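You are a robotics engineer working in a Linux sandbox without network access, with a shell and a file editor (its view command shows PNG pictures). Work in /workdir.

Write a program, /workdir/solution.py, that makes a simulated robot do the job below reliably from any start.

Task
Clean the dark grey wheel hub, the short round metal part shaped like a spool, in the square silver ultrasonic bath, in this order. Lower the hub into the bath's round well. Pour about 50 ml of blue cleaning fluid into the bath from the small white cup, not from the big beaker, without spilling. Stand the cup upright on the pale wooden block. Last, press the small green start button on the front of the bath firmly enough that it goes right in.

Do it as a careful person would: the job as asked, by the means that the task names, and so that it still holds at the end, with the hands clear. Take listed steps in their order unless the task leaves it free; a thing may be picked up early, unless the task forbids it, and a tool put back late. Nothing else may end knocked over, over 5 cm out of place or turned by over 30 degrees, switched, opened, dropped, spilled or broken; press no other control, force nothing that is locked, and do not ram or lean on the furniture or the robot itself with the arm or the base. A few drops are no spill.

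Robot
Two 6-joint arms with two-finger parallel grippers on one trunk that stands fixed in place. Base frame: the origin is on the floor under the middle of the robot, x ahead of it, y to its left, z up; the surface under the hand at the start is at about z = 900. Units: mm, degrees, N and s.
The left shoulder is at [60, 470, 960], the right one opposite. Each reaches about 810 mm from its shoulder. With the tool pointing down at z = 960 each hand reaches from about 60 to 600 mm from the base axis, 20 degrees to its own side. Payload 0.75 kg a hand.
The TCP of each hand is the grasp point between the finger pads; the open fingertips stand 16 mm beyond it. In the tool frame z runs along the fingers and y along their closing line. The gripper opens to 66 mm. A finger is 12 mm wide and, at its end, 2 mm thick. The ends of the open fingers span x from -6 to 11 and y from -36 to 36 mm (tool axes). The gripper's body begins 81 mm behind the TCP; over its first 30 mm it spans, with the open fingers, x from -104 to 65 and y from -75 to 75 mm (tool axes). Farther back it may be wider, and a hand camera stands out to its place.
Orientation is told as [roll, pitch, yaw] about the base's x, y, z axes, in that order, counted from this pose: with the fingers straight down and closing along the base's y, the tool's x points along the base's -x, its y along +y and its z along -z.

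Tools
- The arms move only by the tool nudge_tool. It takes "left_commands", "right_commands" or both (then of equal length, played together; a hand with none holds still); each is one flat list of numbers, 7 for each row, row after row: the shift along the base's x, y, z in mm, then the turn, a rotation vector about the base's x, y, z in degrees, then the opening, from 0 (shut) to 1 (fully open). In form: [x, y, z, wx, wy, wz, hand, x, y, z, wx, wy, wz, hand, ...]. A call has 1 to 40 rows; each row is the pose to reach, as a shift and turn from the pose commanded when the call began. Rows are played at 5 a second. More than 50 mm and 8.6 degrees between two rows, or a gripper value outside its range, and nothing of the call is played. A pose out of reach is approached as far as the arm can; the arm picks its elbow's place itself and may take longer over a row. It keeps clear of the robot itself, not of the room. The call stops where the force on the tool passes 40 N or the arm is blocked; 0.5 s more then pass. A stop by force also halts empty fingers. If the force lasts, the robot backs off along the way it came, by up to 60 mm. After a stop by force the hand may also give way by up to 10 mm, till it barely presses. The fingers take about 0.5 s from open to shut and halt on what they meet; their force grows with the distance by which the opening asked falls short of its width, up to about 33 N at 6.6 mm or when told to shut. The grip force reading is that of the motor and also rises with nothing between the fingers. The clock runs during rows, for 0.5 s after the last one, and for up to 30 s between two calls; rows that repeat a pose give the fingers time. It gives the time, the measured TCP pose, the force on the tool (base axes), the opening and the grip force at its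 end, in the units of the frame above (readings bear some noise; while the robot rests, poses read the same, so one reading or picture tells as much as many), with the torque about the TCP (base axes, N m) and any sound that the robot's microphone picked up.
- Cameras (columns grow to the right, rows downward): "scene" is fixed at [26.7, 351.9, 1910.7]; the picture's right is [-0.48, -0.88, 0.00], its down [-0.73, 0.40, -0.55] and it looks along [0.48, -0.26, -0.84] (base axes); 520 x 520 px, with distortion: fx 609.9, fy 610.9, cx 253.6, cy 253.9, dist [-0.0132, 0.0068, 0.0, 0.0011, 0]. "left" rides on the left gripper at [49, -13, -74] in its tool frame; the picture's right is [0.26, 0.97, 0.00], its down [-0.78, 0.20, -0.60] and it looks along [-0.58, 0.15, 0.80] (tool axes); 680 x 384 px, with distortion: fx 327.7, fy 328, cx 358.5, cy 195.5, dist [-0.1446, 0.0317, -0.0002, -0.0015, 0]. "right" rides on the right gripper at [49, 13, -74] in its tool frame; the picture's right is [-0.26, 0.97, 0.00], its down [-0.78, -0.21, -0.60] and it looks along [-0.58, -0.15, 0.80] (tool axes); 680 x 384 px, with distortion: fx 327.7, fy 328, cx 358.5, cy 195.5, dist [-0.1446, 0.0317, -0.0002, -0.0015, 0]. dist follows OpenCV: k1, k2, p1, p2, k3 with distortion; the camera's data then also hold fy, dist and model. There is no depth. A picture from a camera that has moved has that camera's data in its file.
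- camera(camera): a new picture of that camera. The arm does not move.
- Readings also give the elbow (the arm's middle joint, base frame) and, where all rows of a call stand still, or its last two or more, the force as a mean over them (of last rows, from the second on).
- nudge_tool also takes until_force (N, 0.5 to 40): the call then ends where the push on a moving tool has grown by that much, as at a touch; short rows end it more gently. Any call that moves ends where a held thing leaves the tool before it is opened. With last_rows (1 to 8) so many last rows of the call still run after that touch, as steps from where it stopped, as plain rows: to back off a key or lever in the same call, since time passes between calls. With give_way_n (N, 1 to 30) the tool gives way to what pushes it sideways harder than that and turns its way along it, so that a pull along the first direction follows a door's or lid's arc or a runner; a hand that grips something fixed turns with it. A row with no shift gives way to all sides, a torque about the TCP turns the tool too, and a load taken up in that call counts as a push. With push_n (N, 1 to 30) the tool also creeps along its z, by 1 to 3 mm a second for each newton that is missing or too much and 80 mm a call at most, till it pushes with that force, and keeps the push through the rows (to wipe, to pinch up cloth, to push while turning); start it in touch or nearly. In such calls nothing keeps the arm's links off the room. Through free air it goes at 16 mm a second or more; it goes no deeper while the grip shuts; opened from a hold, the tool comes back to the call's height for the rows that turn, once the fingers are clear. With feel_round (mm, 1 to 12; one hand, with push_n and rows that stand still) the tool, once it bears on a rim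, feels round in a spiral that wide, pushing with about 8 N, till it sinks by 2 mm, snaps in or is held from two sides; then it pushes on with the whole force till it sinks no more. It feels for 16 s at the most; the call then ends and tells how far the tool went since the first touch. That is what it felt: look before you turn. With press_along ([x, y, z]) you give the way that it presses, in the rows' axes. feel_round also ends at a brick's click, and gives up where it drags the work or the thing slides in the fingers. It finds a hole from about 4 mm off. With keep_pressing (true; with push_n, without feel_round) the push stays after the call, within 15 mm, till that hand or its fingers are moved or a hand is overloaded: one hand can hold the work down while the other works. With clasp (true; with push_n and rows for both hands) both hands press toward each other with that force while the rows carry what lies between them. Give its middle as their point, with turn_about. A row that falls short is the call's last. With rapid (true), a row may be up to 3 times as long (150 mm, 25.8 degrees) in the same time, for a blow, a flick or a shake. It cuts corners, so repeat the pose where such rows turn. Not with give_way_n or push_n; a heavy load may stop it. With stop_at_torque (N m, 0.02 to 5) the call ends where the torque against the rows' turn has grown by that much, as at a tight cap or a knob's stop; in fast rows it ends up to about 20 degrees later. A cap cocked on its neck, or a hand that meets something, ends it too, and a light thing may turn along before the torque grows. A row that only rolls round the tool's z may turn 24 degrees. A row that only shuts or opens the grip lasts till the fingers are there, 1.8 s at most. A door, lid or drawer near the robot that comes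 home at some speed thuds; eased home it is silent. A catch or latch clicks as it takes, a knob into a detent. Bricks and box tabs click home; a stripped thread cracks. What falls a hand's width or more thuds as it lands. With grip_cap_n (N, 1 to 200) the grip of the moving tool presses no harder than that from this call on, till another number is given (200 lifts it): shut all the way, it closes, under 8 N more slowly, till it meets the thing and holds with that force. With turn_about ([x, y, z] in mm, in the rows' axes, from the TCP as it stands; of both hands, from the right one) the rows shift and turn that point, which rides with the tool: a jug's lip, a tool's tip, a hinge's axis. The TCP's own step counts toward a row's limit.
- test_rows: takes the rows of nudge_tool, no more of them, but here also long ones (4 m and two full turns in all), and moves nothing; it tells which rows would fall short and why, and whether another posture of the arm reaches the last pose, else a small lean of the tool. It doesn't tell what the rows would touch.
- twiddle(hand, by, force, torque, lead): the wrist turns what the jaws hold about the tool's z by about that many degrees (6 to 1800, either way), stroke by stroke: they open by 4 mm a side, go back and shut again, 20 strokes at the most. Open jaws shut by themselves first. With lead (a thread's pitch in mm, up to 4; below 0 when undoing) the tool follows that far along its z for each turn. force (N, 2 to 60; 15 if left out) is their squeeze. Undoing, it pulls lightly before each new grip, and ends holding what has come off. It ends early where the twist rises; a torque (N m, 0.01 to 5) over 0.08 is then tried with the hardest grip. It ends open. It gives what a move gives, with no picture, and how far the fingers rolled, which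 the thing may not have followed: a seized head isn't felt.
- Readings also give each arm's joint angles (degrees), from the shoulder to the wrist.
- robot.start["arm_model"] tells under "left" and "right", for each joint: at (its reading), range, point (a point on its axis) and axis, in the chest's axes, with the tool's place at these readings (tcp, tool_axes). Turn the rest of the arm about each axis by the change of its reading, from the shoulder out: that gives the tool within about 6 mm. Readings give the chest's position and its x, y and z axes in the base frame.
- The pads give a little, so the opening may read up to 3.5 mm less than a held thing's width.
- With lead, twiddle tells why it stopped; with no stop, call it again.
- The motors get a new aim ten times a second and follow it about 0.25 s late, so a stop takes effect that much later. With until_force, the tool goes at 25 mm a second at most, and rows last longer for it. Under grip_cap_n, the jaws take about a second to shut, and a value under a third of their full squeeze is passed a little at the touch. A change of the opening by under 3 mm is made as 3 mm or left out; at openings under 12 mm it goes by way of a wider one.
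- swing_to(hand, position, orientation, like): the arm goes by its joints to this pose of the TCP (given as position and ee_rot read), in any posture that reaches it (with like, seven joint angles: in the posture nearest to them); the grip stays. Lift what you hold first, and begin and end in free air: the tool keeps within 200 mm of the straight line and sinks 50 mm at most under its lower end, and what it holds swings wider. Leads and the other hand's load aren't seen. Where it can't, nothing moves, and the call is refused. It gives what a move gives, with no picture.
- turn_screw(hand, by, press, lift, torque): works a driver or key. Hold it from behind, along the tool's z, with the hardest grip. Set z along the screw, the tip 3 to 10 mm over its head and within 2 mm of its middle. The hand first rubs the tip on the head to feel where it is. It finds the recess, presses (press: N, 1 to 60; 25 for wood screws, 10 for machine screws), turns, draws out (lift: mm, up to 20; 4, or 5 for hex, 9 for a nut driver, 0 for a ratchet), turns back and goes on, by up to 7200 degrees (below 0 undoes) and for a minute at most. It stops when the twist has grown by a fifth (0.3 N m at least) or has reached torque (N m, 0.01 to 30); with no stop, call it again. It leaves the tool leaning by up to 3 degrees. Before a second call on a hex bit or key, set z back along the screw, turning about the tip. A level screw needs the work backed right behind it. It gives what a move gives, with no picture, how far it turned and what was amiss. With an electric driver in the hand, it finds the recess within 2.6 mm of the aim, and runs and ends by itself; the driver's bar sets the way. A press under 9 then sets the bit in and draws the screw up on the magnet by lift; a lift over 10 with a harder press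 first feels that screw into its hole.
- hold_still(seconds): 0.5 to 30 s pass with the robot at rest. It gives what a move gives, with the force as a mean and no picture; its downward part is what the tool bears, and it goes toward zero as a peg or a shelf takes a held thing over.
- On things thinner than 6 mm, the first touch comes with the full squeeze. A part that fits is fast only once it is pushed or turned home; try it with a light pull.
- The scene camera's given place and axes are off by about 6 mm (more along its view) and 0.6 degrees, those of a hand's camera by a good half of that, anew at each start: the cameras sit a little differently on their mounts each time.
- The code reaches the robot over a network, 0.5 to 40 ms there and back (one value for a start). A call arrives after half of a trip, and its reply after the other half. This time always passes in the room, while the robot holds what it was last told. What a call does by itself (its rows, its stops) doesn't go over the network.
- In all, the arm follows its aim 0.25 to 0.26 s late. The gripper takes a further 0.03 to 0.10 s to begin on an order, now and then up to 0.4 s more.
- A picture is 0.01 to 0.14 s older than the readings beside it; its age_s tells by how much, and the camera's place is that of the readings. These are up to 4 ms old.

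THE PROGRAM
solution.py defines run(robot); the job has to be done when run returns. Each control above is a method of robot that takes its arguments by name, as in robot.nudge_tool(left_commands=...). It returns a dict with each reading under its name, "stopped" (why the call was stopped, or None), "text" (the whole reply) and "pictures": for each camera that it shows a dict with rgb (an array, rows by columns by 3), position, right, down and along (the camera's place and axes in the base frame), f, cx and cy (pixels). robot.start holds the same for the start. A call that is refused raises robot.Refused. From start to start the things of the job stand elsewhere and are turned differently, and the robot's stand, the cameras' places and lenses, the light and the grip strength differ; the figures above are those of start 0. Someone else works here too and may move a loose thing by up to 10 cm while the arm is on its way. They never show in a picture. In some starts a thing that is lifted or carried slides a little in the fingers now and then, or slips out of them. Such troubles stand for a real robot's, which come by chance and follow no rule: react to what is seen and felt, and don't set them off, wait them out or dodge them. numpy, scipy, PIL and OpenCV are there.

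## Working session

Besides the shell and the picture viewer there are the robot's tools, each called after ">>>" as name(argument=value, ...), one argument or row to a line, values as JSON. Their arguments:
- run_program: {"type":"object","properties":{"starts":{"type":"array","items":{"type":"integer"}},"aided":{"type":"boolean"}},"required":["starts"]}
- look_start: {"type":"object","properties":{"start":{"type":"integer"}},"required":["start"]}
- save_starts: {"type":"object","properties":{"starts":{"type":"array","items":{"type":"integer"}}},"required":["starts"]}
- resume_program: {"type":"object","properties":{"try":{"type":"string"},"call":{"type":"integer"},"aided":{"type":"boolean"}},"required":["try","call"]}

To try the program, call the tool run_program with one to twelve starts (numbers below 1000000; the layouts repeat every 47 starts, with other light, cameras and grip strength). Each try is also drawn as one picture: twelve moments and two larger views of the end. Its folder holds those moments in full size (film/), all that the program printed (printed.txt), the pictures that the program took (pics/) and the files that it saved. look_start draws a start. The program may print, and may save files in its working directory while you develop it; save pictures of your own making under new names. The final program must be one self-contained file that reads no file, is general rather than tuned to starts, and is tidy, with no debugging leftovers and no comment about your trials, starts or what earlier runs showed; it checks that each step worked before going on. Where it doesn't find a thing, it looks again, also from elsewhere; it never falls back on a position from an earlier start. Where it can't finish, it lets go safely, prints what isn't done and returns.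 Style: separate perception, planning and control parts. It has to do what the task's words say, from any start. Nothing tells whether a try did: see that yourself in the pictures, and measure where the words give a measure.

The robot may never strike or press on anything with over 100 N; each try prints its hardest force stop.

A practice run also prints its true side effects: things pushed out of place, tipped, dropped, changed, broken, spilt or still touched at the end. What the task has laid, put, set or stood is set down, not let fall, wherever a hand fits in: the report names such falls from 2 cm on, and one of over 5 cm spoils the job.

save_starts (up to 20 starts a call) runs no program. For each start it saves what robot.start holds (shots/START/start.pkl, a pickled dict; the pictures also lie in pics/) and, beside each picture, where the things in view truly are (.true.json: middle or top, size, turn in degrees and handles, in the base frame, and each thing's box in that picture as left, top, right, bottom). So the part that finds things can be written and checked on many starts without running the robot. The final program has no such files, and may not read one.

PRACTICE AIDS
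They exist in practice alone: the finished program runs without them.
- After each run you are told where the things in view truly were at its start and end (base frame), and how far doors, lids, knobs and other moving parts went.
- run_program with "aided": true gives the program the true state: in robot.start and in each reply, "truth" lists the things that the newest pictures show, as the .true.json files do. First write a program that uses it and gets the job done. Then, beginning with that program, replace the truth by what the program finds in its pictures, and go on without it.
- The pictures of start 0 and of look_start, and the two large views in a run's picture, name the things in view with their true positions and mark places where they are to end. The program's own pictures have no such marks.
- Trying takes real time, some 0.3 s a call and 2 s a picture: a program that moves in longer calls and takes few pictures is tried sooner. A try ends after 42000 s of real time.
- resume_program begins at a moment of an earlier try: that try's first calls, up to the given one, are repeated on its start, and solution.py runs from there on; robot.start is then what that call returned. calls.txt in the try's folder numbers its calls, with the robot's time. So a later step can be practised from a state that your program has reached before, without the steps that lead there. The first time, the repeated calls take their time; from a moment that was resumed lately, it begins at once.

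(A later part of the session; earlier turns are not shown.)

```bash
cd /workdir && ls && ls src dev runs && cat src/a_head.py
```

```text
dev
pics
runs
shots
solution.py
src
start0
tab.py
viz
dev:
base.py
dbg.py
e1.py
e2.py
e3.py
kin.py
m1.py
m2.py
m3.py
m4.py
m5.py
mk.sh
mont.py
mv.py
t2.py
t3.py
t_plan.py
t_scene.py
vis.py

runs:
003_start0
004_start0
005_start0

src:
a_head.py
b_percep.py
c_plan.py
"""Cleans the wheel hub in the ultrasonic bath.

The hub is lowered into the well, 50 ml are poured in from the cup, the cup is
stood on the wooden block and the start button is pressed.

Parts: geometry, perception (outline models fitted to pictures), planning
(kinematics, clearance, choice of hand poses), control (arm motion, the steps).
Units are mm, degrees, N, s and ml; everything is in the robot's base frame.
"""
import math
from dataclasses import dataclass, replace

import cv2
import numpy as np
from scipy.ndimage import map_coordinates
from scipy.optimize import least_squares
from scipy.spatial.transform import Rotation

# ----------------------------------------------------------------------------
# Geometry
# ----------------------------------------------------------------------------

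BENCH_Z = 900.0
UP = np.array([0.0, 0.0, 1.0])
TOOL_DOWN = np.diag([-1.0, 1.0, -1.0])

HUB_RADIUS, HUB_SHOULDER_Z, HUB_TOP_Z, BEARING_RADIUS = 34.0, 45.0, 55.0, 16.0
CUP_FOOT_RADIUS, CUP_RIM_RADIUS, CUP_HEIGHT = 28.2, 34.0, 70.0
CUP_WALL, CUP_FLOOR = 1.5, 2.0
BEAKER_FOOT_RADIUS, BEAKER_RIM_RADIUS, BEAKER_HEIGHT = 43.0, 48.0, 130.0
BLOCK_HALF, BLOCK_HEIGHT = np.array([70.0, 45.0]), 34.0
BATH_HALF, BATH_HEIGHT, WELL_RADIUS, WELL_FLOOR_Z = 99.0, 140.0, 87.0, 55.0
BUTTON, BUTTON_RADIUS = np.array([-111.0, -65.0, 35.0]), 10.0
DISPLAY_Y, DISPLAY_Z = (-7.0, 63.0), (21.0, 49.0)


def turn(vector):
    """The rotation matrix of a rotation vector in degrees."""
    return Rotation.from_rotvec(np.asarray(vector, float), degrees=True).as_matrix()


def turn_vector(matrix):
    return Rotation.from_matrix(matrix).as_rotvec(degrees=True)


def about_y(angle):
    c, s = math.cos(math.radians(angle)), math.sin(math.radians(angle))
    return np.array([[c, 0.0, s], [0.0, 1.0, 0.0], [-s, 0.0, c]])


def about_z(angle):
    c, s = math.cos(math.radians(angle)), math.sin(math.radians(angle))
    return np.array([[c, -s, 0.0], [s, c, 0.0], [0.0, 0.0, 1.0]])


def bearing_of(vector):
    """The angle of a vector's horizontal part against the base's x."""
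    return math.degrees(math.atan2(vector[1], vector[0]))


def length(vector):
    return float(np.linalg.norm(vector))


def unit(vectors):
    vectors = np.asarray(vectors, float)
    return vectors / np.maximum(np.linalg.norm(vectors, axis=-1, keepdims=True), 1e-9)


def turn_between(start, end):
    """The least rotation that takes one direction to another."""
    axis = np.cross(start, end)
    return turn(unit(axis) * math.degrees(math.atan2(length(axis), np.dot(start, end))))


@dataclass(frozen=True, eq=False)
class Pose:
    at: np.ndarray
    axes: np.ndarray

    def __matmul__(self, other):
        return Pose(self.place(other.at), self.axes @ other.axes)

    def inverse(self):
        return Pose(-self.axes.T @ self.at, self.axes.T)

    def place(self, points):
        """Points of this pose's own frame in the outer frame."""
        return np.asarray(points, float) @ self.axes.T + self.at

    def local(self, points):
        return (np.asarray(points, float) - self.at) @ self.axes

    def shifted(self, shift):
        return Pose(self.at + shift, self.axes)

    def nudged(self, six, pivot):
        """Shifted by six[:3] and turned by six[3:] about a point of its own frame."""
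        axes = turn(six[3:]) @ self.axes
        return Pose(self.place(pivot) + six[:3] - axes @ pivot, axes)

    def upright(self):
        """The same pose with its lean taken out."""
        return Pose(self.at, turn_between(self.axes[:, 2], UP) @ self.axes)

    @property
    def lean(self):
        return math.degrees(math.acos(np.clip(self.axes[2, 2], -1, 1)))


def standing(x, y, z=BENCH_Z, yaw=0.0):
    return Pose(np.array([x, y, z], float), about_z(yaw))
```

```bash
cd /workdir && cat src/b_percep.py
```

```text
# ----------------------------------------------------------------------------
# Perception: pictures
# ----------------------------------------------------------------------------

# Colour mixes in which the inner side of an edge is the higher one.
BRIGHT, DARK, WOOD, GREEN, EITHER = range(5)
MIXES = np.array([[0.33, 0.34, 0.33], [-0.33, -0.34, -0.33], [1.2, 0.0, -0.9],
                  [-1.0, 2.0, -1.0], [0.33, 0.34, 0.33]], np.float32)
FAINT_EDGE = 0.02
NOISE_FLOOR = 25.0


class View:
    """A picture with its camera's model and a mask of what the fingers hide."""

    def __init__(self, picture):
        self.rgb = np.asarray(picture["rgb"], np.float32)
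        self.smooth = cv2.GaussianBlur(self.rgb, (0, 0), 0.7)
        u, _, v = np.linalg.svd(np.array([picture[k] for k in ("right", "down", "along")], float).T)
        self.pose = Pose(np.array(picture["position"], float), u @ v)
        self.focal = np.array([picture["f"], picture.get("fy", picture["f"])], float)
        self.centre = np.array([picture["cx"], picture["cy"]], float)
        self.dist = [float(k) for k in picture.get("dist", [0.0] * 5)]
        self.free = np.zeros(self.rgb.shape[:2], np.uint8)
        self.free[3:-3, 3:-3] = 1

    def project(self, points):
        seen = self.pose.local(points)
        depth = np.maximum(seen[..., 2], 1.0)
        x, y = np.clip(seen[..., 0] / depth, -3, 3), np.clip(seen[..., 1] / depth, -3, 3)
        k1, k2, p1, p2, k3 = self.dist
        r = x * x + y * y
        gain = 1 + r * (k1 + r * (k2 + r * k3))
        return np.stack([x * gain + 2 * p1 * x * y + p2 * (r + 2 * x * x),
                         y * gain + p1 * (r + 2 * y * y) + 2 * p2 * x * y], -1) * self.focal + self.centre

    def index(self, pixels):
        """Rows and columns; pixels off the picture go to its masked border."""
        rows, columns = self.free.shape
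        return (np.clip(pixels[..., 1] + 0.5, 0, rows - 1).astype(int),
                np.clip(pixels[..., 0] + 0.5, 0, columns - 1).astype(int))

    def shows(self, pixels):
        return self.free[self.index(pixels)] > 0

    def hide(self, points):
        """Masks the convex hull of these points."""
        hull = cv2.convexHull(np.clip(self.project(points), -5000, 5000).astype(np.int32))
        cv2.fillConvexPoly(self.free, hull, 0)

    def scale(self, point):
        """Pixels per mm at this point."""
        return self.focal[0] / max(length(point - self.pose.at), 40.0)

    def sample(self, pixels):
        """RGB at fractional pixels."""
        where = [pixels[..., 1], pixels[..., 0]]
        return np.stack([map_coordinates(self.smooth[..., k], where, order=1, mode="nearest")
                         for k in range(3)], -1)

    def edge_directions(self, mix, blur):
        """The gradient of a colour mix as complex numbers, of size 1 at clear edges."""
        tone = cv2.GaussianBlur(np.log(self.smooth + NOISE_FLOOR) @ MIXES[mix], (0, 0), blur)
        rows, columns = np.gradient(tone)
        gradient = (columns + 1j * rows) * math.hypot(blur, 1.0)
        return (gradient / np.hypot(np.abs(gradient), 2 * FAINT_EDGE) * self.free).astype(np.complex64)


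# ----------------------------------------------------------------------------
# Perception: outlines
#
# An outline is an array with a row for each sample of a visible edge: the
# point, the edge's direction (inner side to the left, as seen) and the colour
# mix.  The functions take the camera's place in the thing's own frame, whose
# origin is the middle of its foot.
# ----------------------------------------------------------------------------

def ring(radius, z, mix, count=36):
    angles = (np.arange(count) + 0.5) * 2 * np.pi / count
    c, s, one = np.cos(angles), np.sin(angles), np.ones(count)
    return np.c_[radius * c, radius * s, z * one, -s, c, 0 * one, mix * one]


def line(start, end, mix, count):
    start, end = np.array(start, float), np.array(end, float)
    shares = (np.arange(count)[:, None] + 1.0) / (count + 1)
    return np.c_[start + shares * (end - start), np.tile(unit(end - start), (count, 1)), np.full(count, mix)]


def reversed_edge(edge):
    return edge * [1, 1, 1, -1, -1, -1, 1]


def facing(edge, eye, taper=0.0):
    """Which samples of a ring lie on the side of a cone that faces the eye."""
    normals = np.c_[unit(edge[:, :2]), np.full(len(edge), -taper)]
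    return ((eye - edge[:, :3]) * normals).sum(1) > 0


def cone_sides(foot_radius, foot_z, top_radius, top_z, eye, mix, count):
    """The two straight edges that a cone shows."""
    radius_at_eye = foot_radius + (top_radius - foot_radius) * (eye[2] - foot_z) / (top_z - foot_z)
    if radius_at_eye >= length(eye[:2]):
        return np.zeros((0, 7))
    half = math.degrees(math.acos(max(radius_at_eye / length(eye[:2]), -1.0)))
    right, left = (about_z(bearing_of(eye) + a)[:, 0] for a in (half, -half))
    return np.vstack([line(right * foot_radius + UP * foot_z, right * top_radius + UP * top_z, mix, count),
                      line(left * top_radius + UP * top_z, left * foot_radius + UP * foot_z, mix, count)])


def passes_at(points, eye, z):
    """How far from the axis the sight lines of points cross a height; inf if they do not."""
    share = (z - points[:, 2]) / np.maximum(eye[2] - points[:, 2], 1e-6)
    radius = np.linalg.norm(points[:, :2] + share[:, None] * (eye[:2] - points[:, :2]), axis=1)
    return np.where((share > 1e-6) & (share < 1), radius, np.inf)


def hub_outline(eye):
    flange, under = ring(HUB_RADIUS, 42.0, EITHER, 48), ring(HUB_RADIUS, 38.0, EITHER)
    foot = ring(HUB_RADIUS, 4.0, EITHER)
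    shoulder, seat = ring(22.0, HUB_SHOULDER_Z, EITHER, 24), ring(BEARING_RADIUS, HUB_SHOULDER_Z, EITHER, 20)
    outline = np.vstack([
        flange, under[facing(under, eye)], foot, shoulder[facing(shoulder, eye)], seat[facing(seat, eye)],
        cone_sides(21.0, 6.0, 21.0, 36.0, eye, EITHER, 5),
        ring(BEARING_RADIUS, HUB_TOP_Z, EITHER, 20), ring(13.3, HUB_TOP_Z, DARK, 24),
        ring(9.2, HUB_TOP_Z, BRIGHT, 14), ring(6.5, HUB_TOP_Z, DARK, 16)])
    for radius, z in ((21.0, 14), (21.0, 26), (HUB_RADIUS, 38), (HUB_RADIUS, 42), (22.0, HUB_SHOULDER_Z),
                      (BEARING_RADIUS, 50), (BEARING_RADIUS, HUB_TOP_Z)):
        outline = outline[passes_at(outline, eye, z) > radius - 0.3]
    return outline


def vessel_outline(eye, foot_radius, rim_radius, height):
    taper = (rim_radius - foot_radius) / height
    rim, foot = ring(rim_radius, height, BRIGHT, 72), ring(foot_radius, 0.0, BRIGHT)
    near = facing(rim, eye, taper)
    rim[near, 6] = EITHER
    return np.vstack([rim[~near], rim[near][::2], foot[facing(foot, eye, taper)],
                      cone_sides(foot_radius, 0.0, rim_radius, height, eye, BRIGHT, 12)])


def cup_outline(eye):
    return vessel_outline(eye, CUP_FOOT_RADIUS, CUP_RIM_RADIUS, CUP_HEIGHT)


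def beaker_outline(eye):
    return vessel_outline(eye, BEAKER_FOOT_RADIUS, BEAKER_RIM_RADIUS, BEAKER_HEIGHT)


def box_sides(half, eye):
    """For each side of a box, counter-clockwise from the -x side: its two foot corners and if it shows."""
    corners = np.array([[-1, 1, 0], [-1, -1, 0], [1, -1, 0], [1, 1, 0]]) * [half[0], half[1], 0.0]
    pairs = zip(corners, np.roll(corners, -1, 0))
    return [(a, b, np.dot(eye - a, np.cross(b - a, UP)) > 0) for a, b in pairs]


def block_outline(eye):
    sides, top, edges = box_sides(BLOCK_HALF, eye), UP * BLOCK_HEIGHT, []
    for k, (a, b, shows) in enumerate(sides):
        count = int(length(b - a) / 7)
        edges.append(line(a + top, b + top, BRIGHT if shows else WOOD, count))
        if shows:
            edges.append(line(a, b, WOOD, count // 2))
        if shows != sides[k - 1][2]:
            edges.append(line(a + top, a, WOOD, 3) if shows else line(a, a + top, WOOD, 3))
    return np.vstack(edges)


def button_ring():
    flat = ring(BUTTON_RADIUS, 0.0, GREEN, 20)
    axes = np.array([[0.0, -1.0, 0.0], [0.0, 0.0, 1.0], [-1.0, 0.0, 0.0]])
    return np.c_[flat[:, :3] @ axes + BUTTON, flat[:, 3:6] @ axes, flat[:, 6]]


def bath_outline(eye):
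    """The bath's front faces its own -x."""
    sides, top, edges = box_sides((BATH_HALF, BATH_HALF), eye), UP * BATH_HEIGHT, []
    above = eye[2] > BATH_HEIGHT + 10
    if above:
        edges.append(ring(WELL_RADIUS, BATH_HEIGHT, EITHER, 48))
    for k, (a, b, shows) in enumerate(sides):
        if shows or above:
            edges.append(line(a + top, b + top, DARK if k == 0 and shows and above else EITHER, 20 if k == 0 else 12))
        if shows:
            edges.append(line(a + 3 * UP, b + 3 * UP, BRIGHT if k == 0 else EITHER, 16 if k == 0 else 6))
        if shows or sides[k - 1][2]:
            edges.append(line(a, a + top, EITHER, 8))
    if sides[0][2]:
        (right, left), (low, high) = DISPLAY_Y, DISPLAY_Z
        corners = [(-BATH_HALF - 1, y, z) for y, z in ((left, low), (right, low), (right, high), (left, high))]
        edges += [line(corners[k - 1], corners[k], GREEN, 8 if k % 2 else 4) for k in range(4)]
        edges.append(button_ring())
    return np.vstack(edges)


def colours_at(view, pose, points):
    pixels = view.project(pose.place(points))
    return view.sample(pixels[view.shows(pixels)])


def any_colour(view, pose):
    return 1.0


def wood_colour(view, pose):
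    """How much of the block's top is pale yellow."""
    shares = np.linspace(-0.85, 0.85, 7)
    points = [(x * BLOCK_HALF[0], y * BLOCK_HALF[1], BLOCK_HEIGHT) for x in shares for y in shares]
    red, green, blue = colours_at(view, pose, points).T
    return float(np.mean((blue < 0.85 * red) & (green > 0.66 * red) & (red > 110))) if len(red) else 0.0


def white_rim(radius, height):
    def share(view, pose):
        colours = colours_at(view, pose, ring(radius - 1.5, height - 0.5, BRIGHT)[:, :3])
        white = (colours.min(1) > 0.7 * colours.max(1)) & (colours.max(1) > 80)
        return float(white.mean()) if len(white) else 0.0
    return share


@dataclass(frozen=True)
class Shape:
    name: str
    outline: object
    height: float
    grain: float  # step of the search for it
    colour: object = any_colour
    yaws: tuple = (0.0,)

    @property
    def pivot(self):
        return UP * self.height


HUB = Shape("hub", hub_outline, HUB_TOP_Z, 3.0)
CUP = Shape("cup", cup_outline, CUP_HEIGHT, 5.0, white_rim(CUP_RIM_RADIUS, CUP_HEIGHT))
BEAKER = Shape("beaker", beaker_outline, BEAKER_HEIGHT, 7.0, white_rim(BEAKER_RIM_RADIUS, BEAKER_HEIGHT))
BLOCK = Shape("block", block_outline, BLOCK_HEIGHT, 9.0, wood_colour, tuple(range(0, 180, 10)))
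BATH = Shape("bath", bath_outline, BATH_HEIGHT, 9.0, any_colour, tuple(range(-48, 49, 6)))


# ----------------------------------------------------------------------------
# Perception: finding and fitting
# ----------------------------------------------------------------------------

@dataclass(frozen=True)
class Sighting:
    pose: Pose
    support: float  # share of the outline in view that has an edge under it
    in_view: float  # share of the outline that the picture can show

    @property
    def evidence(self):
        return self.support * math.sqrt(self.in_view)


def trace(view, pose, outline):
    """The outline's pixels and its inward normals there."""
    pixels = view.project(pose.place(outline[:, :3]))
    along = unit(view.project(pose.place(outline[:, :3] + 0.1 * outline[:, 3:6])) - pixels)
    return pixels, np.c_[along[:, 1], -along[:, 0]]


def nearest_edges(view, pixels, normals, mixes, reach):
    """Along each normal, the offset in pixels and the strength of the likeliest edge."""
    steps = np.arange(-math.ceil(reach) - 1, math.ceil(reach) + 1.1, 0.5)
    places = pixels[:, None] + steps[None, :, None] * normals[:, None]
    colours = view.sample(places)
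    tones = (colours * MIXES[mixes][:, None]).sum(2) / (colours.mean((1, 2))[:, None] + NOISE_FLOOR)
    slopes = (tones[:, 4:] - tones[:, :-4]) / 2
    slopes[mixes == EITHER] = np.abs(slopes[mixes == EITHER])
    steps = steps[2:-2]
    peaks = np.zeros_like(slopes, bool)
    peaks[:, 1:-1] = (slopes[:, 1:-1] >= slopes[:, :-2]) & (slopes[:, 1:-1] > slopes[:, 2:])
    peaks &= view.shows(places[:, 2:-2])
    merit = np.sqrt(np.maximum(slopes, 0)) * peaks * np.exp(-(steps / reach) ** 2)
    best, rows = np.clip(merit.argmax(1), 1, len(steps) - 2), np.arange(len(pixels))
    before, at, after = (slopes[rows, best + k] for k in (-1, 0, 1))
    fraction = np.clip(0.5 * (after - before) / np.maximum(2 * at - before - after, 1e-6), -0.5, 0.5)
    return steps[best] + 0.5 * fraction, np.where(merit.max(1) > 0, at, 0.0)


def fit(view, outline_of, pivot, guess, spread, reach):
    """Moves a pose till its outline lies on the picture's edges.

    spread is how far the guess may be off in each of its six freedoms (mm and
    degrees), reach how far from the outline edges are looked for at first (pixels).
    """
    six, spread = np.zeros(6), np.array(spread, float)
    for span in [max(reach * 0.7 ** k, 2.0) for k in range(8)]:
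        pose = guess.nudged(six, pivot)
        outline = outline_of(pose.local(view.pose.at))
        pixels, normals = trace(view, pose, outline)
        shown = view.shows(pixels)
        if shown.sum() < 12:
            return Sighting(pose, 0.0, 0.0)
        outline, pixels, normals = outline[shown], pixels[shown], normals[shown]
        offsets, strengths = nearest_edges(view, pixels, normals, outline[:, 6].astype(int), span)
        slopes = np.stack([((view.project(guess.nudged(six + 0.05 * step, pivot).place(outline[:, :3])) - pixels)
                            * normals).sum(1) / 0.05 for step in np.eye(6)], 1)
        trust, change = np.clip(strengths / FAINT_EDGE - 0.5, 0, 1.5), np.zeros(6)
        for width in (span, span / 2, span / 3, span / 3):
            weights = 0.3 * trust / (1 + ((offsets - slopes @ change) / width) ** 2) ** 2
            change = np.linalg.solve((slopes.T * weights) @ slopes + np.diag(spread ** -2),
                                     (slopes.T * weights) @ offsets - six * spread ** -2)
        six += change
    hits = (np.abs(offsets - slopes @ change) < 1.0) * np.clip(strengths / FAINT_EDGE - 0.5, 0, 1)
    return Sighting(guess.nudged(six, pivot), float(hits.mean()), float(shown.mean()))


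def candidates(view, shape, low, high, heights, yaws, count):
    """The upright poses in a rectangle whose outlines best follow the picture's edges."""
    blur = max(0.4 * shape.grain * view.scale(np.r_[(low + high) / 2, heights[0] + shape.height]), 0.5)
    fields = {}
    tile = int(100 / shape.grain)
    xs, ys = (np.arange(a, b + 1, shape.grain) for a, b in zip(low, high))
    scores = np.zeros((len(heights), len(yaws), len(xs), len(ys)), np.float32)
    for h, w, i, j in np.ndindex(len(heights), len(yaws), -(-len(xs) // tile), -(-len(ys) // tile)):
        part = (slice(i * tile, (i + 1) * tile), slice(j * tile, (j + 1) * tile))
        grid = np.stack(np.meshgrid(xs[part[0]], ys[part[1]], [heights[h]], indexing="ij"), -1)[:, :, 0]
        middle = standing(*grid.mean((0, 1)), yaws[w])
        outline = shape.outline(middle.local(view.pose.at))[::2]
        normals = trace(view, middle, outline)[1] @ [1, -1j]
        rows, columns = view.index(view.project(grid[:, :, None] + outline[:, :3] @ middle.axes.T))
        for mix in np.unique(outline[:, 6]).astype(int):
            if mix not in fields:
                fields[mix] = view.edge_directions(mix, blur)
            chosen = outline[:, 6] == mix
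            agreement = fields[mix][rows[..., chosen], columns[..., chosen]] * normals[chosen]
            merit = (agreement ** 2).real if mix == EITHER else agreement.real
            scores[h, w, part[0], part[1]] += merit.sum(2) / len(outline)
    poses = []
    for _ in range(count):
        h, w, i, j = np.unravel_index(scores.argmax(), scores.shape)
        poses.append(standing(xs[i], ys[j], heights[h], yaws[w]))
        scores[:, :, max(i - 2, 0):i + 3, max(j - 2, 0):j + 3] = -1
    return poses


SCENE_SPREAD = (50, 50, 1.5, 0.3, 0.3, 20)
HAND_SPREAD = (50, 50, 12, 3, 3, 20)


def refine(view, shape, guess, spread, reach):
    sighting = fit(view, shape.outline, shape.pivot, guess, spread, reach)
    return replace(sighting, support=sighting.support * min(1.0, shape.colour(view, sighting.pose) / 0.8))


def search(view, shape, low, high, heights, spread, yaws=None):
    """The best sighting of a thing that stands in a rectangle at one of these heights."""
    guesses = candidates(view, shape, np.array(low, float), np.array(high, float), heights, yaws or shape.yaws, 6)
    sightings = [refine(view, shape, guess, spread, 1.5 + 1.2 * shape.grain * view.scale(guess.place(shape.pivot)))
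                 for guess in guesses]
    return max(sightings, key=lambda sighting: sighting.evidence)


# ----------------------------------------------------------------------------
# Perception: the hand in its own camera
# ----------------------------------------------------------------------------

FULL_OPENING = 66.0
FINGER_TIP_X, FINGER_TIP_Z = (-2.0, 8.5), 16.0
# Corners of a finger in the tool frame, with y counted from its tip's inner face.
FINGER_BLADE = np.array([[-2, 0, 16], [8.5, 0, 16], [8.5, 2.5, 16], [-19.5, 4.6, -35], [21, 4.6, -35],
                         [21.5, 19, -35], [-19.5, 19, -35]], float)
FINGER_ROOT = np.array([[x, y, z] for y in (1.5, 34.0) for x, z in ((24.5, -38), (29, -48), (29, -62), (-26, -52))])


def finger_points(corners, side, opening):
    return (corners + [0, opening / 2, 0]) * [1, side, 1]


def fingers_outline(opening):
    corners = np.array([[-19.5, 5.0, -35], [-2, 0.4, 16], [8.5, 0.4, 16], [8, 2.3, 16], [17, 13, -20]])
    edges = []
    for side in (1, -1):
        a, b, c, d, e = finger_points(corners, side, opening)
        edge = np.vstack([line(a, b, DARK, 24), line(b, c, DARK, 7), line(d, e, DARK, 20)])
        edges.append(reversed_edge(edge) if side > 0 else edge)
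    return np.vstack(edges)


def true_mount(view, tool, opening):
    """Where the camera truly sits on the hand, judged by the open fingers; None if they are unclear."""
    outline, pivot = fingers_outline(opening), tool.local(view.pose.at)
    starts = [tool.shifted(tool.axes @ shift) for shift in np.vstack([np.zeros(3), 5 * np.eye(3), -5 * np.eye(3)])]
    best = max((fit(view, lambda eye: outline, pivot, start, (6, 6, 6, 0.35, 0.35, 0.35), 14) for start in starts),
               key=lambda sighting: sighting.support)
    return best.pose.inverse() @ view.pose if best.support > 0.55 else None


def hide_fingers(view, tool, opening):
    for side in (1, -1):
        for corners in (FINGER_BLADE, FINGER_ROOT):
            view.hide(tool.place(finger_points(corners, side, opening)))
    view.free = cv2.erode(view.free, np.ones((7, 7), np.uint8))


# ----------------------------------------------------------------------------
# Perception: the fluid in the cup
# ----------------------------------------------------------------------------

def cup_bore(z):
    """The cup's inner radius at a height."""
    return CUP_FOOT_RADIUS - CUP_WALL + (CUP_RIM_RADIUS - CUP_FOOT_RADIUS) * z / CUP_HEIGHT


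def cup_lining():
    """Points that cover the inside of the cup."""
    wall = [ring(cup_bore(z), z, 0, 120)[:, :3] for z in np.arange(CUP_FLOOR + 0.5, CUP_HEIGHT - 1, 0.5)]
    floor = [ring(r, CUP_FLOOR, 0, int(4 * r) + 1)[:, :3] for r in np.arange(0.5, cup_bore(0), 1.0)]
    return np.vstack(wall + floor)


def fluid_volume(up, level):
    """The ml in the cup below the plane up . point = level, in the cup's frame."""
    slices = np.linspace(CUP_FLOOR, CUP_HEIGHT, 137)
    z = (slices[1:] + slices[:-1]) / 2
    radius = cup_bore(z)
    chord = np.clip((level - up[2] * z) / max(length(up[:2]), 1e-6) / radius, -1, 1)
    areas = radius ** 2 * (np.pi - np.arccos(chord) + chord * np.sqrt(1 - chord ** 2))
    return float(areas.sum() * (slices[1] - slices[0]) / 1000)


def volume_kept(tilt):
    """The ml that stay in the cup at this tilt."""
    up = about_y(-tilt) @ UP
    return fluid_volume(up, up @ [cup_bore(CUP_HEIGHT), 0, CUP_HEIGHT])


def tilt_keeping(volume):
    tilts = np.arange(95.0, 0.0, -1.0)
    return float(np.interp(volume, [volume_kept(tilt) + 1e-6 * (95 - tilt) for tilt in tilts], tilts))


@dataclass(frozen=True)
class Fluid:
    up: np.ndarray  # normal of its surface in the cup's frame
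    level: float
    misfit: float  # share of the cup's inside that looks otherwise

    @property
    def volume(self):
        return fluid_volume(self.up, self.level)

    @property
    def tilt(self):
        return math.degrees(math.acos(np.clip(self.up[2], -1, 1)))


def measure_fluid(view, cup, up, up_spread):
    """Fits the plane that parts the cup's dark blue inside from its white inside; None if that is hidden.

    up is the expected normal in the cup's frame, up_spread how many degrees it may be off.
    """
    points = cup_lining()
    pixels = view.project(cup.place(points))
    seen = view.shows(pixels) & (passes_at(points, cup.local(view.pose.at), CUP_HEIGHT) < cup_bore(CUP_HEIGHT) - 2)
    if seen.sum() < 500:
        return None
    points, red = points[seen], view.sample(pixels[seen])[:, 0]
    wet = np.clip((0.55 - red / max(np.percentile(red, 85), 80.0)) / 0.3, 0, 1)
    heights = points @ up
    order = np.argsort(heights)
    level = heights[order][np.cumsum(wet[order] - 0.5).argmax()]
    across = np.linalg.svd(up[None])[2][1:]

    def plane(x):
        return unit(up + np.radians(x[:2]) @ across), x[2]

    def errors(x, softness):
        normal, height = plane(x)
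        return np.r_[0.5 + 0.5 * np.tanh((height - points @ normal) / softness) - wet, 0.5 * x[:2] / up_spread]

    x = np.array([0.0, 0.0, level])
    for softness in (3.0, 0.8):
        x = least_squares(errors, x, args=(softness,)).x
    return Fluid(*plane(x), float(np.mean(np.abs(errors(x, 0.8)[:-2]) > 0.6)))


def standing_cup(view, sighting, spread):
    """Sharpens a sighting of the upright cup by its fluid's edge, and measures the fluid."""
    pose, fluid = sighting.pose, None
    for up_spread in (10.0, 1.0, 0.3):
        fluid = measure_fluid(view, pose, UP, up_spread)
        if fluid is None:
            break
        height = fluid.level / fluid.up[2]
        shore = ring(cup_bore(height), height, DARK, 60)

        def outline(eye):
            return np.vstack([cup_outline(eye), shore[passes_at(shore, eye, CUP_HEIGHT) < cup_bore(CUP_HEIGHT) - 1]])

        pose = fit(view, outline, CUP.pivot, pose, spread, 6).pose
    return replace(sighting, pose=pose), fluid
```

```bash
cd /workdir && cat src/c_plan.py
```

```text
# ----------------------------------------------------------------------------
# Planning: the arm's kinematics
# ----------------------------------------------------------------------------

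JOINTS = [0, 1, 3, 4, 5, 6]  # the six of the seven told joints that move


def aim(heading, tilt, rolled=False):
    """Tool axes that point outward by tilt from straight down; rolled puts the camera on top."""
    return about_z(heading) @ about_y(-tilt) @ TOOL_DOWN @ about_z(180.0 * rolled)


class Kinematics:
    """A waist, two links in a vertical plane and a three-axis wrist that stays bent one way."""

    def __init__(self, start, side):
        model = start["arm_model"][side]
        shoulder, elbow, wrist = (np.array(model["point"][k], float) for k in (1, 3, 5))
        self.shoulder = np.array(start["chest position"], float) + shoulder
        self.upper, self.fore = length(elbow - shoulder), length(wrist - elbow)
        self.hand = length(np.array(model["tcp"]) - wrist)
        sense = float(np.sign(model["axis"][0][2]))
        self.senses = np.array([sense, 1, 1, sense, 1, sense])
        outward = (elbow - shoulder) @ about_z(sense * model["at"][0])[:, 0]
        self.crank = math.degrees(math.atan2(outward, elbow[2] - shoulder[2])) - model["at"][1]
        self.limits = np.array(model["range"], float)[JOINTS]
        self.limits[2, 0], self.limits[4, 0] = self.crank, 0.0

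    def read(self, angles):
        return np.array(angles, float)[JOINTS] * self.senses

    def elbow(self, q):
        return self.shoulder + (about_z(q[0]) @ about_y(q[1] + self.crank))[:, 2] * self.upper

    def forward(self, q):
        forearm = about_z(q[0]) @ about_y(q[1] + q[2])
        axes = forearm @ about_z(q[3]) @ about_y(q[4]) @ about_z(q[5])
        return Pose(self.elbow(q) + forearm[:, 2] * self.fore + axes[:, 2] * self.hand, axes)

    def inverse(self, pose):
        """The joint angles for a tool pose; a pose too far off gives the stretched arm."""
        wrist = pose.at - pose.axes[:, 2] * self.hand - self.shoulder
        cosine = (wrist @ wrist - self.upper ** 2 - self.fore ** 2) / (2 * self.upper * self.fore)
        bend = math.acos(np.clip(cosine, -1, 1))
        rise = (math.atan2(length(wrist[:2]), wrist[2])
                - math.atan2(self.fore * math.sin(bend), self.upper + self.fore * math.cos(bend)))
        waist = bearing_of(wrist)
        rest = (about_z(waist) @ about_y(math.degrees(rise + bend))).T @ pose.axes
        return np.array([waist, math.degrees(rise) - self.crank, math.degrees(bend) + self.crank,
                         bearing_of(rest[:, 2]), math.degrees(math.acos(np.clip(rest[2, 2], -1, 1))),
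                         bearing_of([-rest[2, 0], rest[2, 1]])])

    def spare(self, pose):
        """By how many degrees the joints stay off their ends, the stretched arm and the straight wrist."""
        q = self.inverse(pose)
        return float(min((q - self.limits[:, 0] - [6, 4, 11, 7, 14, 7]).min(), (self.limits[:, 1] - 7 - q).min()))

    def heading(self, point):
        return bearing_of(point - self.shoulder)

    def distance(self, point):
        return length((point - self.shoulder)[:2])

    def outward(self, point):
        return about_z(self.heading(point))[:, 0]

    def leaned(self, pose, pivot, most):
        """The pose, pitched up about a point by the least angle that brings it in reach; None if none does."""
        axis = np.cross(self.outward(pivot), UP)
        for angle in np.arange(0.0, most + 0.1, 1.0):
            tipped = pose.nudged(np.r_[0, 0, 0, axis * angle], pose.local(pivot))
            if self.spare(tipped) > 0:
                return tipped
        return None


# ----------------------------------------------------------------------------
# Planning: clearance
# ----------------------------------------------------------------------------

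def lattice(xs, ys, zs):
    return np.array([(x, y, z) for x in xs for y in ys for z in zs], float)


HAND_BODY = np.vstack([
    lattice((-32, 26), np.linspace(-75, 75, 7), (-78, -120)),  # the fingers' rail
    lattice((-26, 26), (-35, 0, 35), (-150, -185, -220)),  # the wrist
    lattice((50,), (-22, 0, 22), (-62, -82)), lattice((66,), (-22, 0, 22), (-71,)),  # the camera
    [(x, y, z) for x, z in ((-107, -113), (-98, -87), (-80, -78), (-72, -130)) for y in (-22, 22)]])  # the bracket
HUB_BODY = np.vstack([ring(HUB_RADIUS, z, 0, 16)[:, :3] for z in (0.0, 42.0)])
CUP_BODY = np.vstack([ring(CUP_FOOT_RADIUS, 0.0, 0, 16)[:, :3], ring(CUP_RIM_RADIUS, CUP_HEIGHT, 0, 16)[:, :3]])


def hand_points(tool, opening):
    blade = np.vstack([FINGER_BLADE, (FINGER_BLADE[[0, 1]] + FINGER_BLADE[[6, 5]]) / 2, FINGER_ROOT])
    return tool.place(np.vstack([HAND_BODY, finger_points(blade, 1, opening), finger_points(blade, -1, opening)]))


def arm_points(kinematics, tool, opening):
    wrist, elbow = tool.at - tool.axes[:, 2] * kinematics.hand, kinematics.elbow(kinematics.inverse(tool))
    forearm = wrist + np.linspace(0, 0.7, 5)[:, None] * (elbow - wrist) - 35 * UP
    sideways = 30 * np.cross(kinematics.outward(wrist), UP)
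    return np.vstack([hand_points(tool, opening), forearm + sideways, forearm - sideways])


def gaps(shape, pose, points):
    """How far each point is from a standing thing; below zero inside it."""
    local = pose.upright().local(points)
    radius, above = np.linalg.norm(local[:, :2], axis=1), local[:, 2] - shape.height
    if shape in (BLOCK, BATH):
        beyond = np.abs(local[:, :2]) - (BLOCK_HALF if shape is BLOCK else BATH_HALF + 1)
        beside = np.linalg.norm(np.maximum(beyond, 0), axis=1) + np.minimum(beyond.max(1), 0)
        if shape is BATH:
            beside = np.maximum(beside, WELL_RADIUS - radius)
    else:
        beside = radius - (BEAKER_RIM_RADIUS if shape is BEAKER else CUP_RIM_RADIUS)
    return np.hypot(np.maximum(beside, 0), np.maximum(above, 0)) + np.minimum(np.maximum(beside, above), 0)


def clearance(points, things, skip=()):
    return min([gaps(shape, pose, points).min() for shape, pose in things.items() if shape not in skip] + [100.0])


def merit(kinematics, poses, opening, things, skip=()):
    """How good a row of tool poses is: by its clearance, then by its joints' room; None if out of reach."""
    spare = min(kinematics.spare(pose) for pose in poses)
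    if spare <= 0:
        return None
    room = clearance(np.vstack([arm_points(kinematics, pose, opening) for pose in poses]), things, skip)
    return min(room, 15.0) + 0.2 * min(room, 40.0) + 0.3 * min(spare, 12.0)


def best_of(options):
    """The plan with the highest merit among (merit, plan) pairs; None if there is none."""
    options = [option for option in options if option[0] is not None]
    return max(options, key=lambda option: option[0])[1] if options else None


# ----------------------------------------------------------------------------
# Planning: hand poses for the steps
# ----------------------------------------------------------------------------

HUB_OPENING, CUP_GRIP_TILT, PRESS_TILT = 43.0, 45.0, 56.0
ROLLED_SWINGS = (20, 12, 28, 36, 45, 55)  # heading against the arm's plane; without it the last joint is at its end


def hub_grip(heading, tilt):
    """The tool in the hub's frame: the fingertips' low corners beside the bearing, on the shoulder."""
    axes = aim(heading, tilt)
    return Pose(UP * HUB_SHOULDER_Z - axes @ [FINGER_TIP_X[1], 0, FINGER_TIP_Z], axes)


def cup_grip(heading):
    """The tool in the cup's frame: the fingers round its narrow foot, the camera over its mouth."""
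    axes = aim(heading, CUP_GRIP_TILT, rolled=True)
    return Pose(about_z(heading) @ [2.0, 0, 13.0] - axes @ [FINGER_TIP_X[0], 0, FINGER_TIP_Z], axes)


def on(thing, grip):
    """A grip that is given along the base's axes, set on a thing as it was seen."""
    return Pose(thing.at, turn_between(UP, thing.axes[:, 2])) @ grip


def backed(pose, back, up=0.0):
    return pose.shifted(-back * pose.axes[:, 2] + up * UP)


def plan_hub_grip(kinematics, things, tilt):
    hub, options = things[HUB].upright(), []
    for swing in range(-45, 46, 15):
        heading = kinematics.heading(hub.at) + swing
        grip = on(hub, hub_grip(heading, tilt))
        value = merit(kinematics, [grip, backed(grip, 50, 10)], FULL_OPENING, things, [HUB])
        options.append((value and value - 0.05 * abs(swing), heading))
    return best_of(options)


def plan_cup_grip(kinematics, things, sides=(1, -1)):
    """The heading of the grip and to which side of the arm's plane it swings."""
    cup, options = things[CUP].upright(), []
    for side in sides:
        for rank, swing in enumerate(ROLLED_SWINGS):
            heading = kinematics.heading(cup.at) + side * swing
            grip = on(cup, cup_grip(heading))
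            value = merit(kinematics, [grip, backed(grip, 60), backed(grip, 0, 75)], FULL_OPENING, things, [CUP])
            options.append((value and value - 0.3 * rank - (side != sides[0]), (heading, side)))
    return best_of(options)


def turned_to(tool, heading):
    """A tool pose in a round thing's frame, turned about that thing's axis to this heading."""
    return standing(0, 0, 0, heading - bearing_of(tool.axes[:, 2])) @ tool


def plan_well(kinematics, bath, grip):
    """The merit and the tool poses of the best way from over the well down to its floor."""
    bath, options = bath.upright(), []
    for nearer in (0, 10, 20, 28, 35):
        for swing in (0, -10, 10, -20, 20):
            spot = bath.at - nearer * kinematics.outward(bath.at)
            tool = turned_to(grip, kinematics.heading(spot) + swing)
            way = []
            for height in (0, 25, 55, 85, 112):
                foot = spot + (WELL_FLOOR_Z + height) * UP
                way.append(kinematics.leaned(tool.shifted(foot), foot + 25 * UP, 10 if height == 0 else 28))
                if way[-1] is None:
                    break
            else:
                hubs = [pose @ grip.inverse() for pose in way]
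                way[0] = way[0].shifted(UP * HUB_RADIUS * math.sin(math.radians(hubs[0].lean)))
                hand = min(gaps(BATH, bath, hand_points(pose, HUB_OPENING)).min() for pose in way)
                load = min(gaps(BATH, bath, hub.place(HUB_BODY)).min() for hub in hubs)
                value = min(hand, 15.0) + 0.7 * min(load, 25.0) - 0.7 * hubs[0].lean - 0.03 * abs(swing) - 0.02 * nearer
                options.append((value, (value, way[::-1])))
    return best_of(options) or (None, None)


def plan_hub_tilt(kinematics, bath):
    """How far the hand has to tilt on the hub so that it reaches into the well."""
    return best_of([(plan_well(kinematics, bath, hub_grip(0, tilt))[0], tilt) for tilt in (25, 30, 35)])


@dataclass(frozen=True, eq=False)
class Pour:
    """Tips the held cup sideways with its lip kept over one spot of the well."""
    grip: Pose  # the tool in the frame of the cup, heading along its x
    side: int
    spot: np.ndarray
    heading: float
    veer: float  # degrees of heading for each degree of tilt

    def tool(self, tilt):
        axes = about_z(self.heading + self.veer * tilt) @ turn([-self.side * tilt, 0, 0])
        lip = np.array([0.0, self.side * CUP_RIM_RADIUS, CUP_HEIGHT])
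        cup = Pose(self.spot - axes @ lip, axes)
        lowest = min(cup.place(CUP_BODY)[:, 2].min(), hand_points(cup @ self.grip, 60.0)[:, 2].min())
        return cup.shifted(UP * (self.spot[2] + 24 - lowest)) @ self.grip


def plan_pour(kinematics, bath, grip, side, first_tilt, last_tilt):
    """The pour nearest to the well's middle that the arm can do over this range of tilts."""
    options = []
    for nearer in (0, 12, 24, 36, 46):
        for swing in (15, 25, 35, 45, 60):
            for veer in (0.0, 0.25, 0.5):
                heading = kinematics.heading(bath.at) + side * swing
                spot = (bath.at + BATH_HEIGHT * UP - nearer * kinematics.outward(bath.at)
                        - 8 * side * about_z(heading)[:, 1])
                pour = Pour(turned_to(grip, 0.0), side, spot, heading, side * veer)
                spare = min(kinematics.spare(pour.tool(tilt).shifted(8 * UP))
                            for tilt in np.linspace(first_tilt, last_tilt, 5))
                if spare > 0:
                    options.append((min(spare, 12.0) - 0.4 * nearer - 2 * veer, pour))
    return best_of(options)


def plan_stand(kinematics, things, grip, side, spots):
    """The tool pose that stands the held cup on the best of these (cost, spot) pairs; None if none is in reach."""
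    options = []
    for cost, spot in spots:
        for rank, swing in enumerate(ROLLED_SWINGS):
            tool = turned_to(grip, kinematics.heading(spot) + side * swing)
            down = kinematics.leaned(tool.shifted(spot), spot, 7)
            over = kinematics.leaned(tool.shifted(spot + 45 * UP), spot + 45 * UP, 18)
            if down and over:
                lean = (down @ grip.inverse()).lean
                down = down.shifted(UP * CUP_FOOT_RADIUS * math.sin(math.radians(lean)))
                value = merit(kinematics, [over, backed(down, 60)], FULL_OPENING, things, [CUP])
                options.append((value and value - cost - 1.5 * lean - 0.3 * rank, (over, down)))
    return best_of(options)


def block_spots(block):
    """Places on the block that bear the cup's whole foot, the middle at the least cost."""
    return [(0.15 * abs(x) + 0.5 * abs(y), block.upright().place([x, y, BLOCK_HEIGHT]))
            for x in (0, -16, 16, -32, 32) for y in (0, -8, 8)]


def press_pose(bath, heading, rolled_by=0.0):
    """The tool with the shut fingertips' foremost corner on the middle of the button."""
    axes = aim(heading, PRESS_TILT) @ about_z(rolled_by)
    return Pose(bath.place(BUTTON) - axes @ [FINGER_TIP_X[0], 0, FINGER_TIP_Z], axes)


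def plan_press(kinematics, things):
    bath, options = things[BATH].upright(), []
    inward = bath.axes[:, 0]
    for swing in range(-30, 31, 5):
        heading = bearing_of(inward) + swing
        pose = press_pose(bath, heading)
        way = [pose, pose.shifted(-25 * inward), backed(pose.shifted(-25 * inward), 70, 20)]
        value = merit(kinematics, way, FULL_OPENING, things, [BATH])
        options.append((value and value - 0.15 * abs(swing), heading))
    return best_of(options)
```

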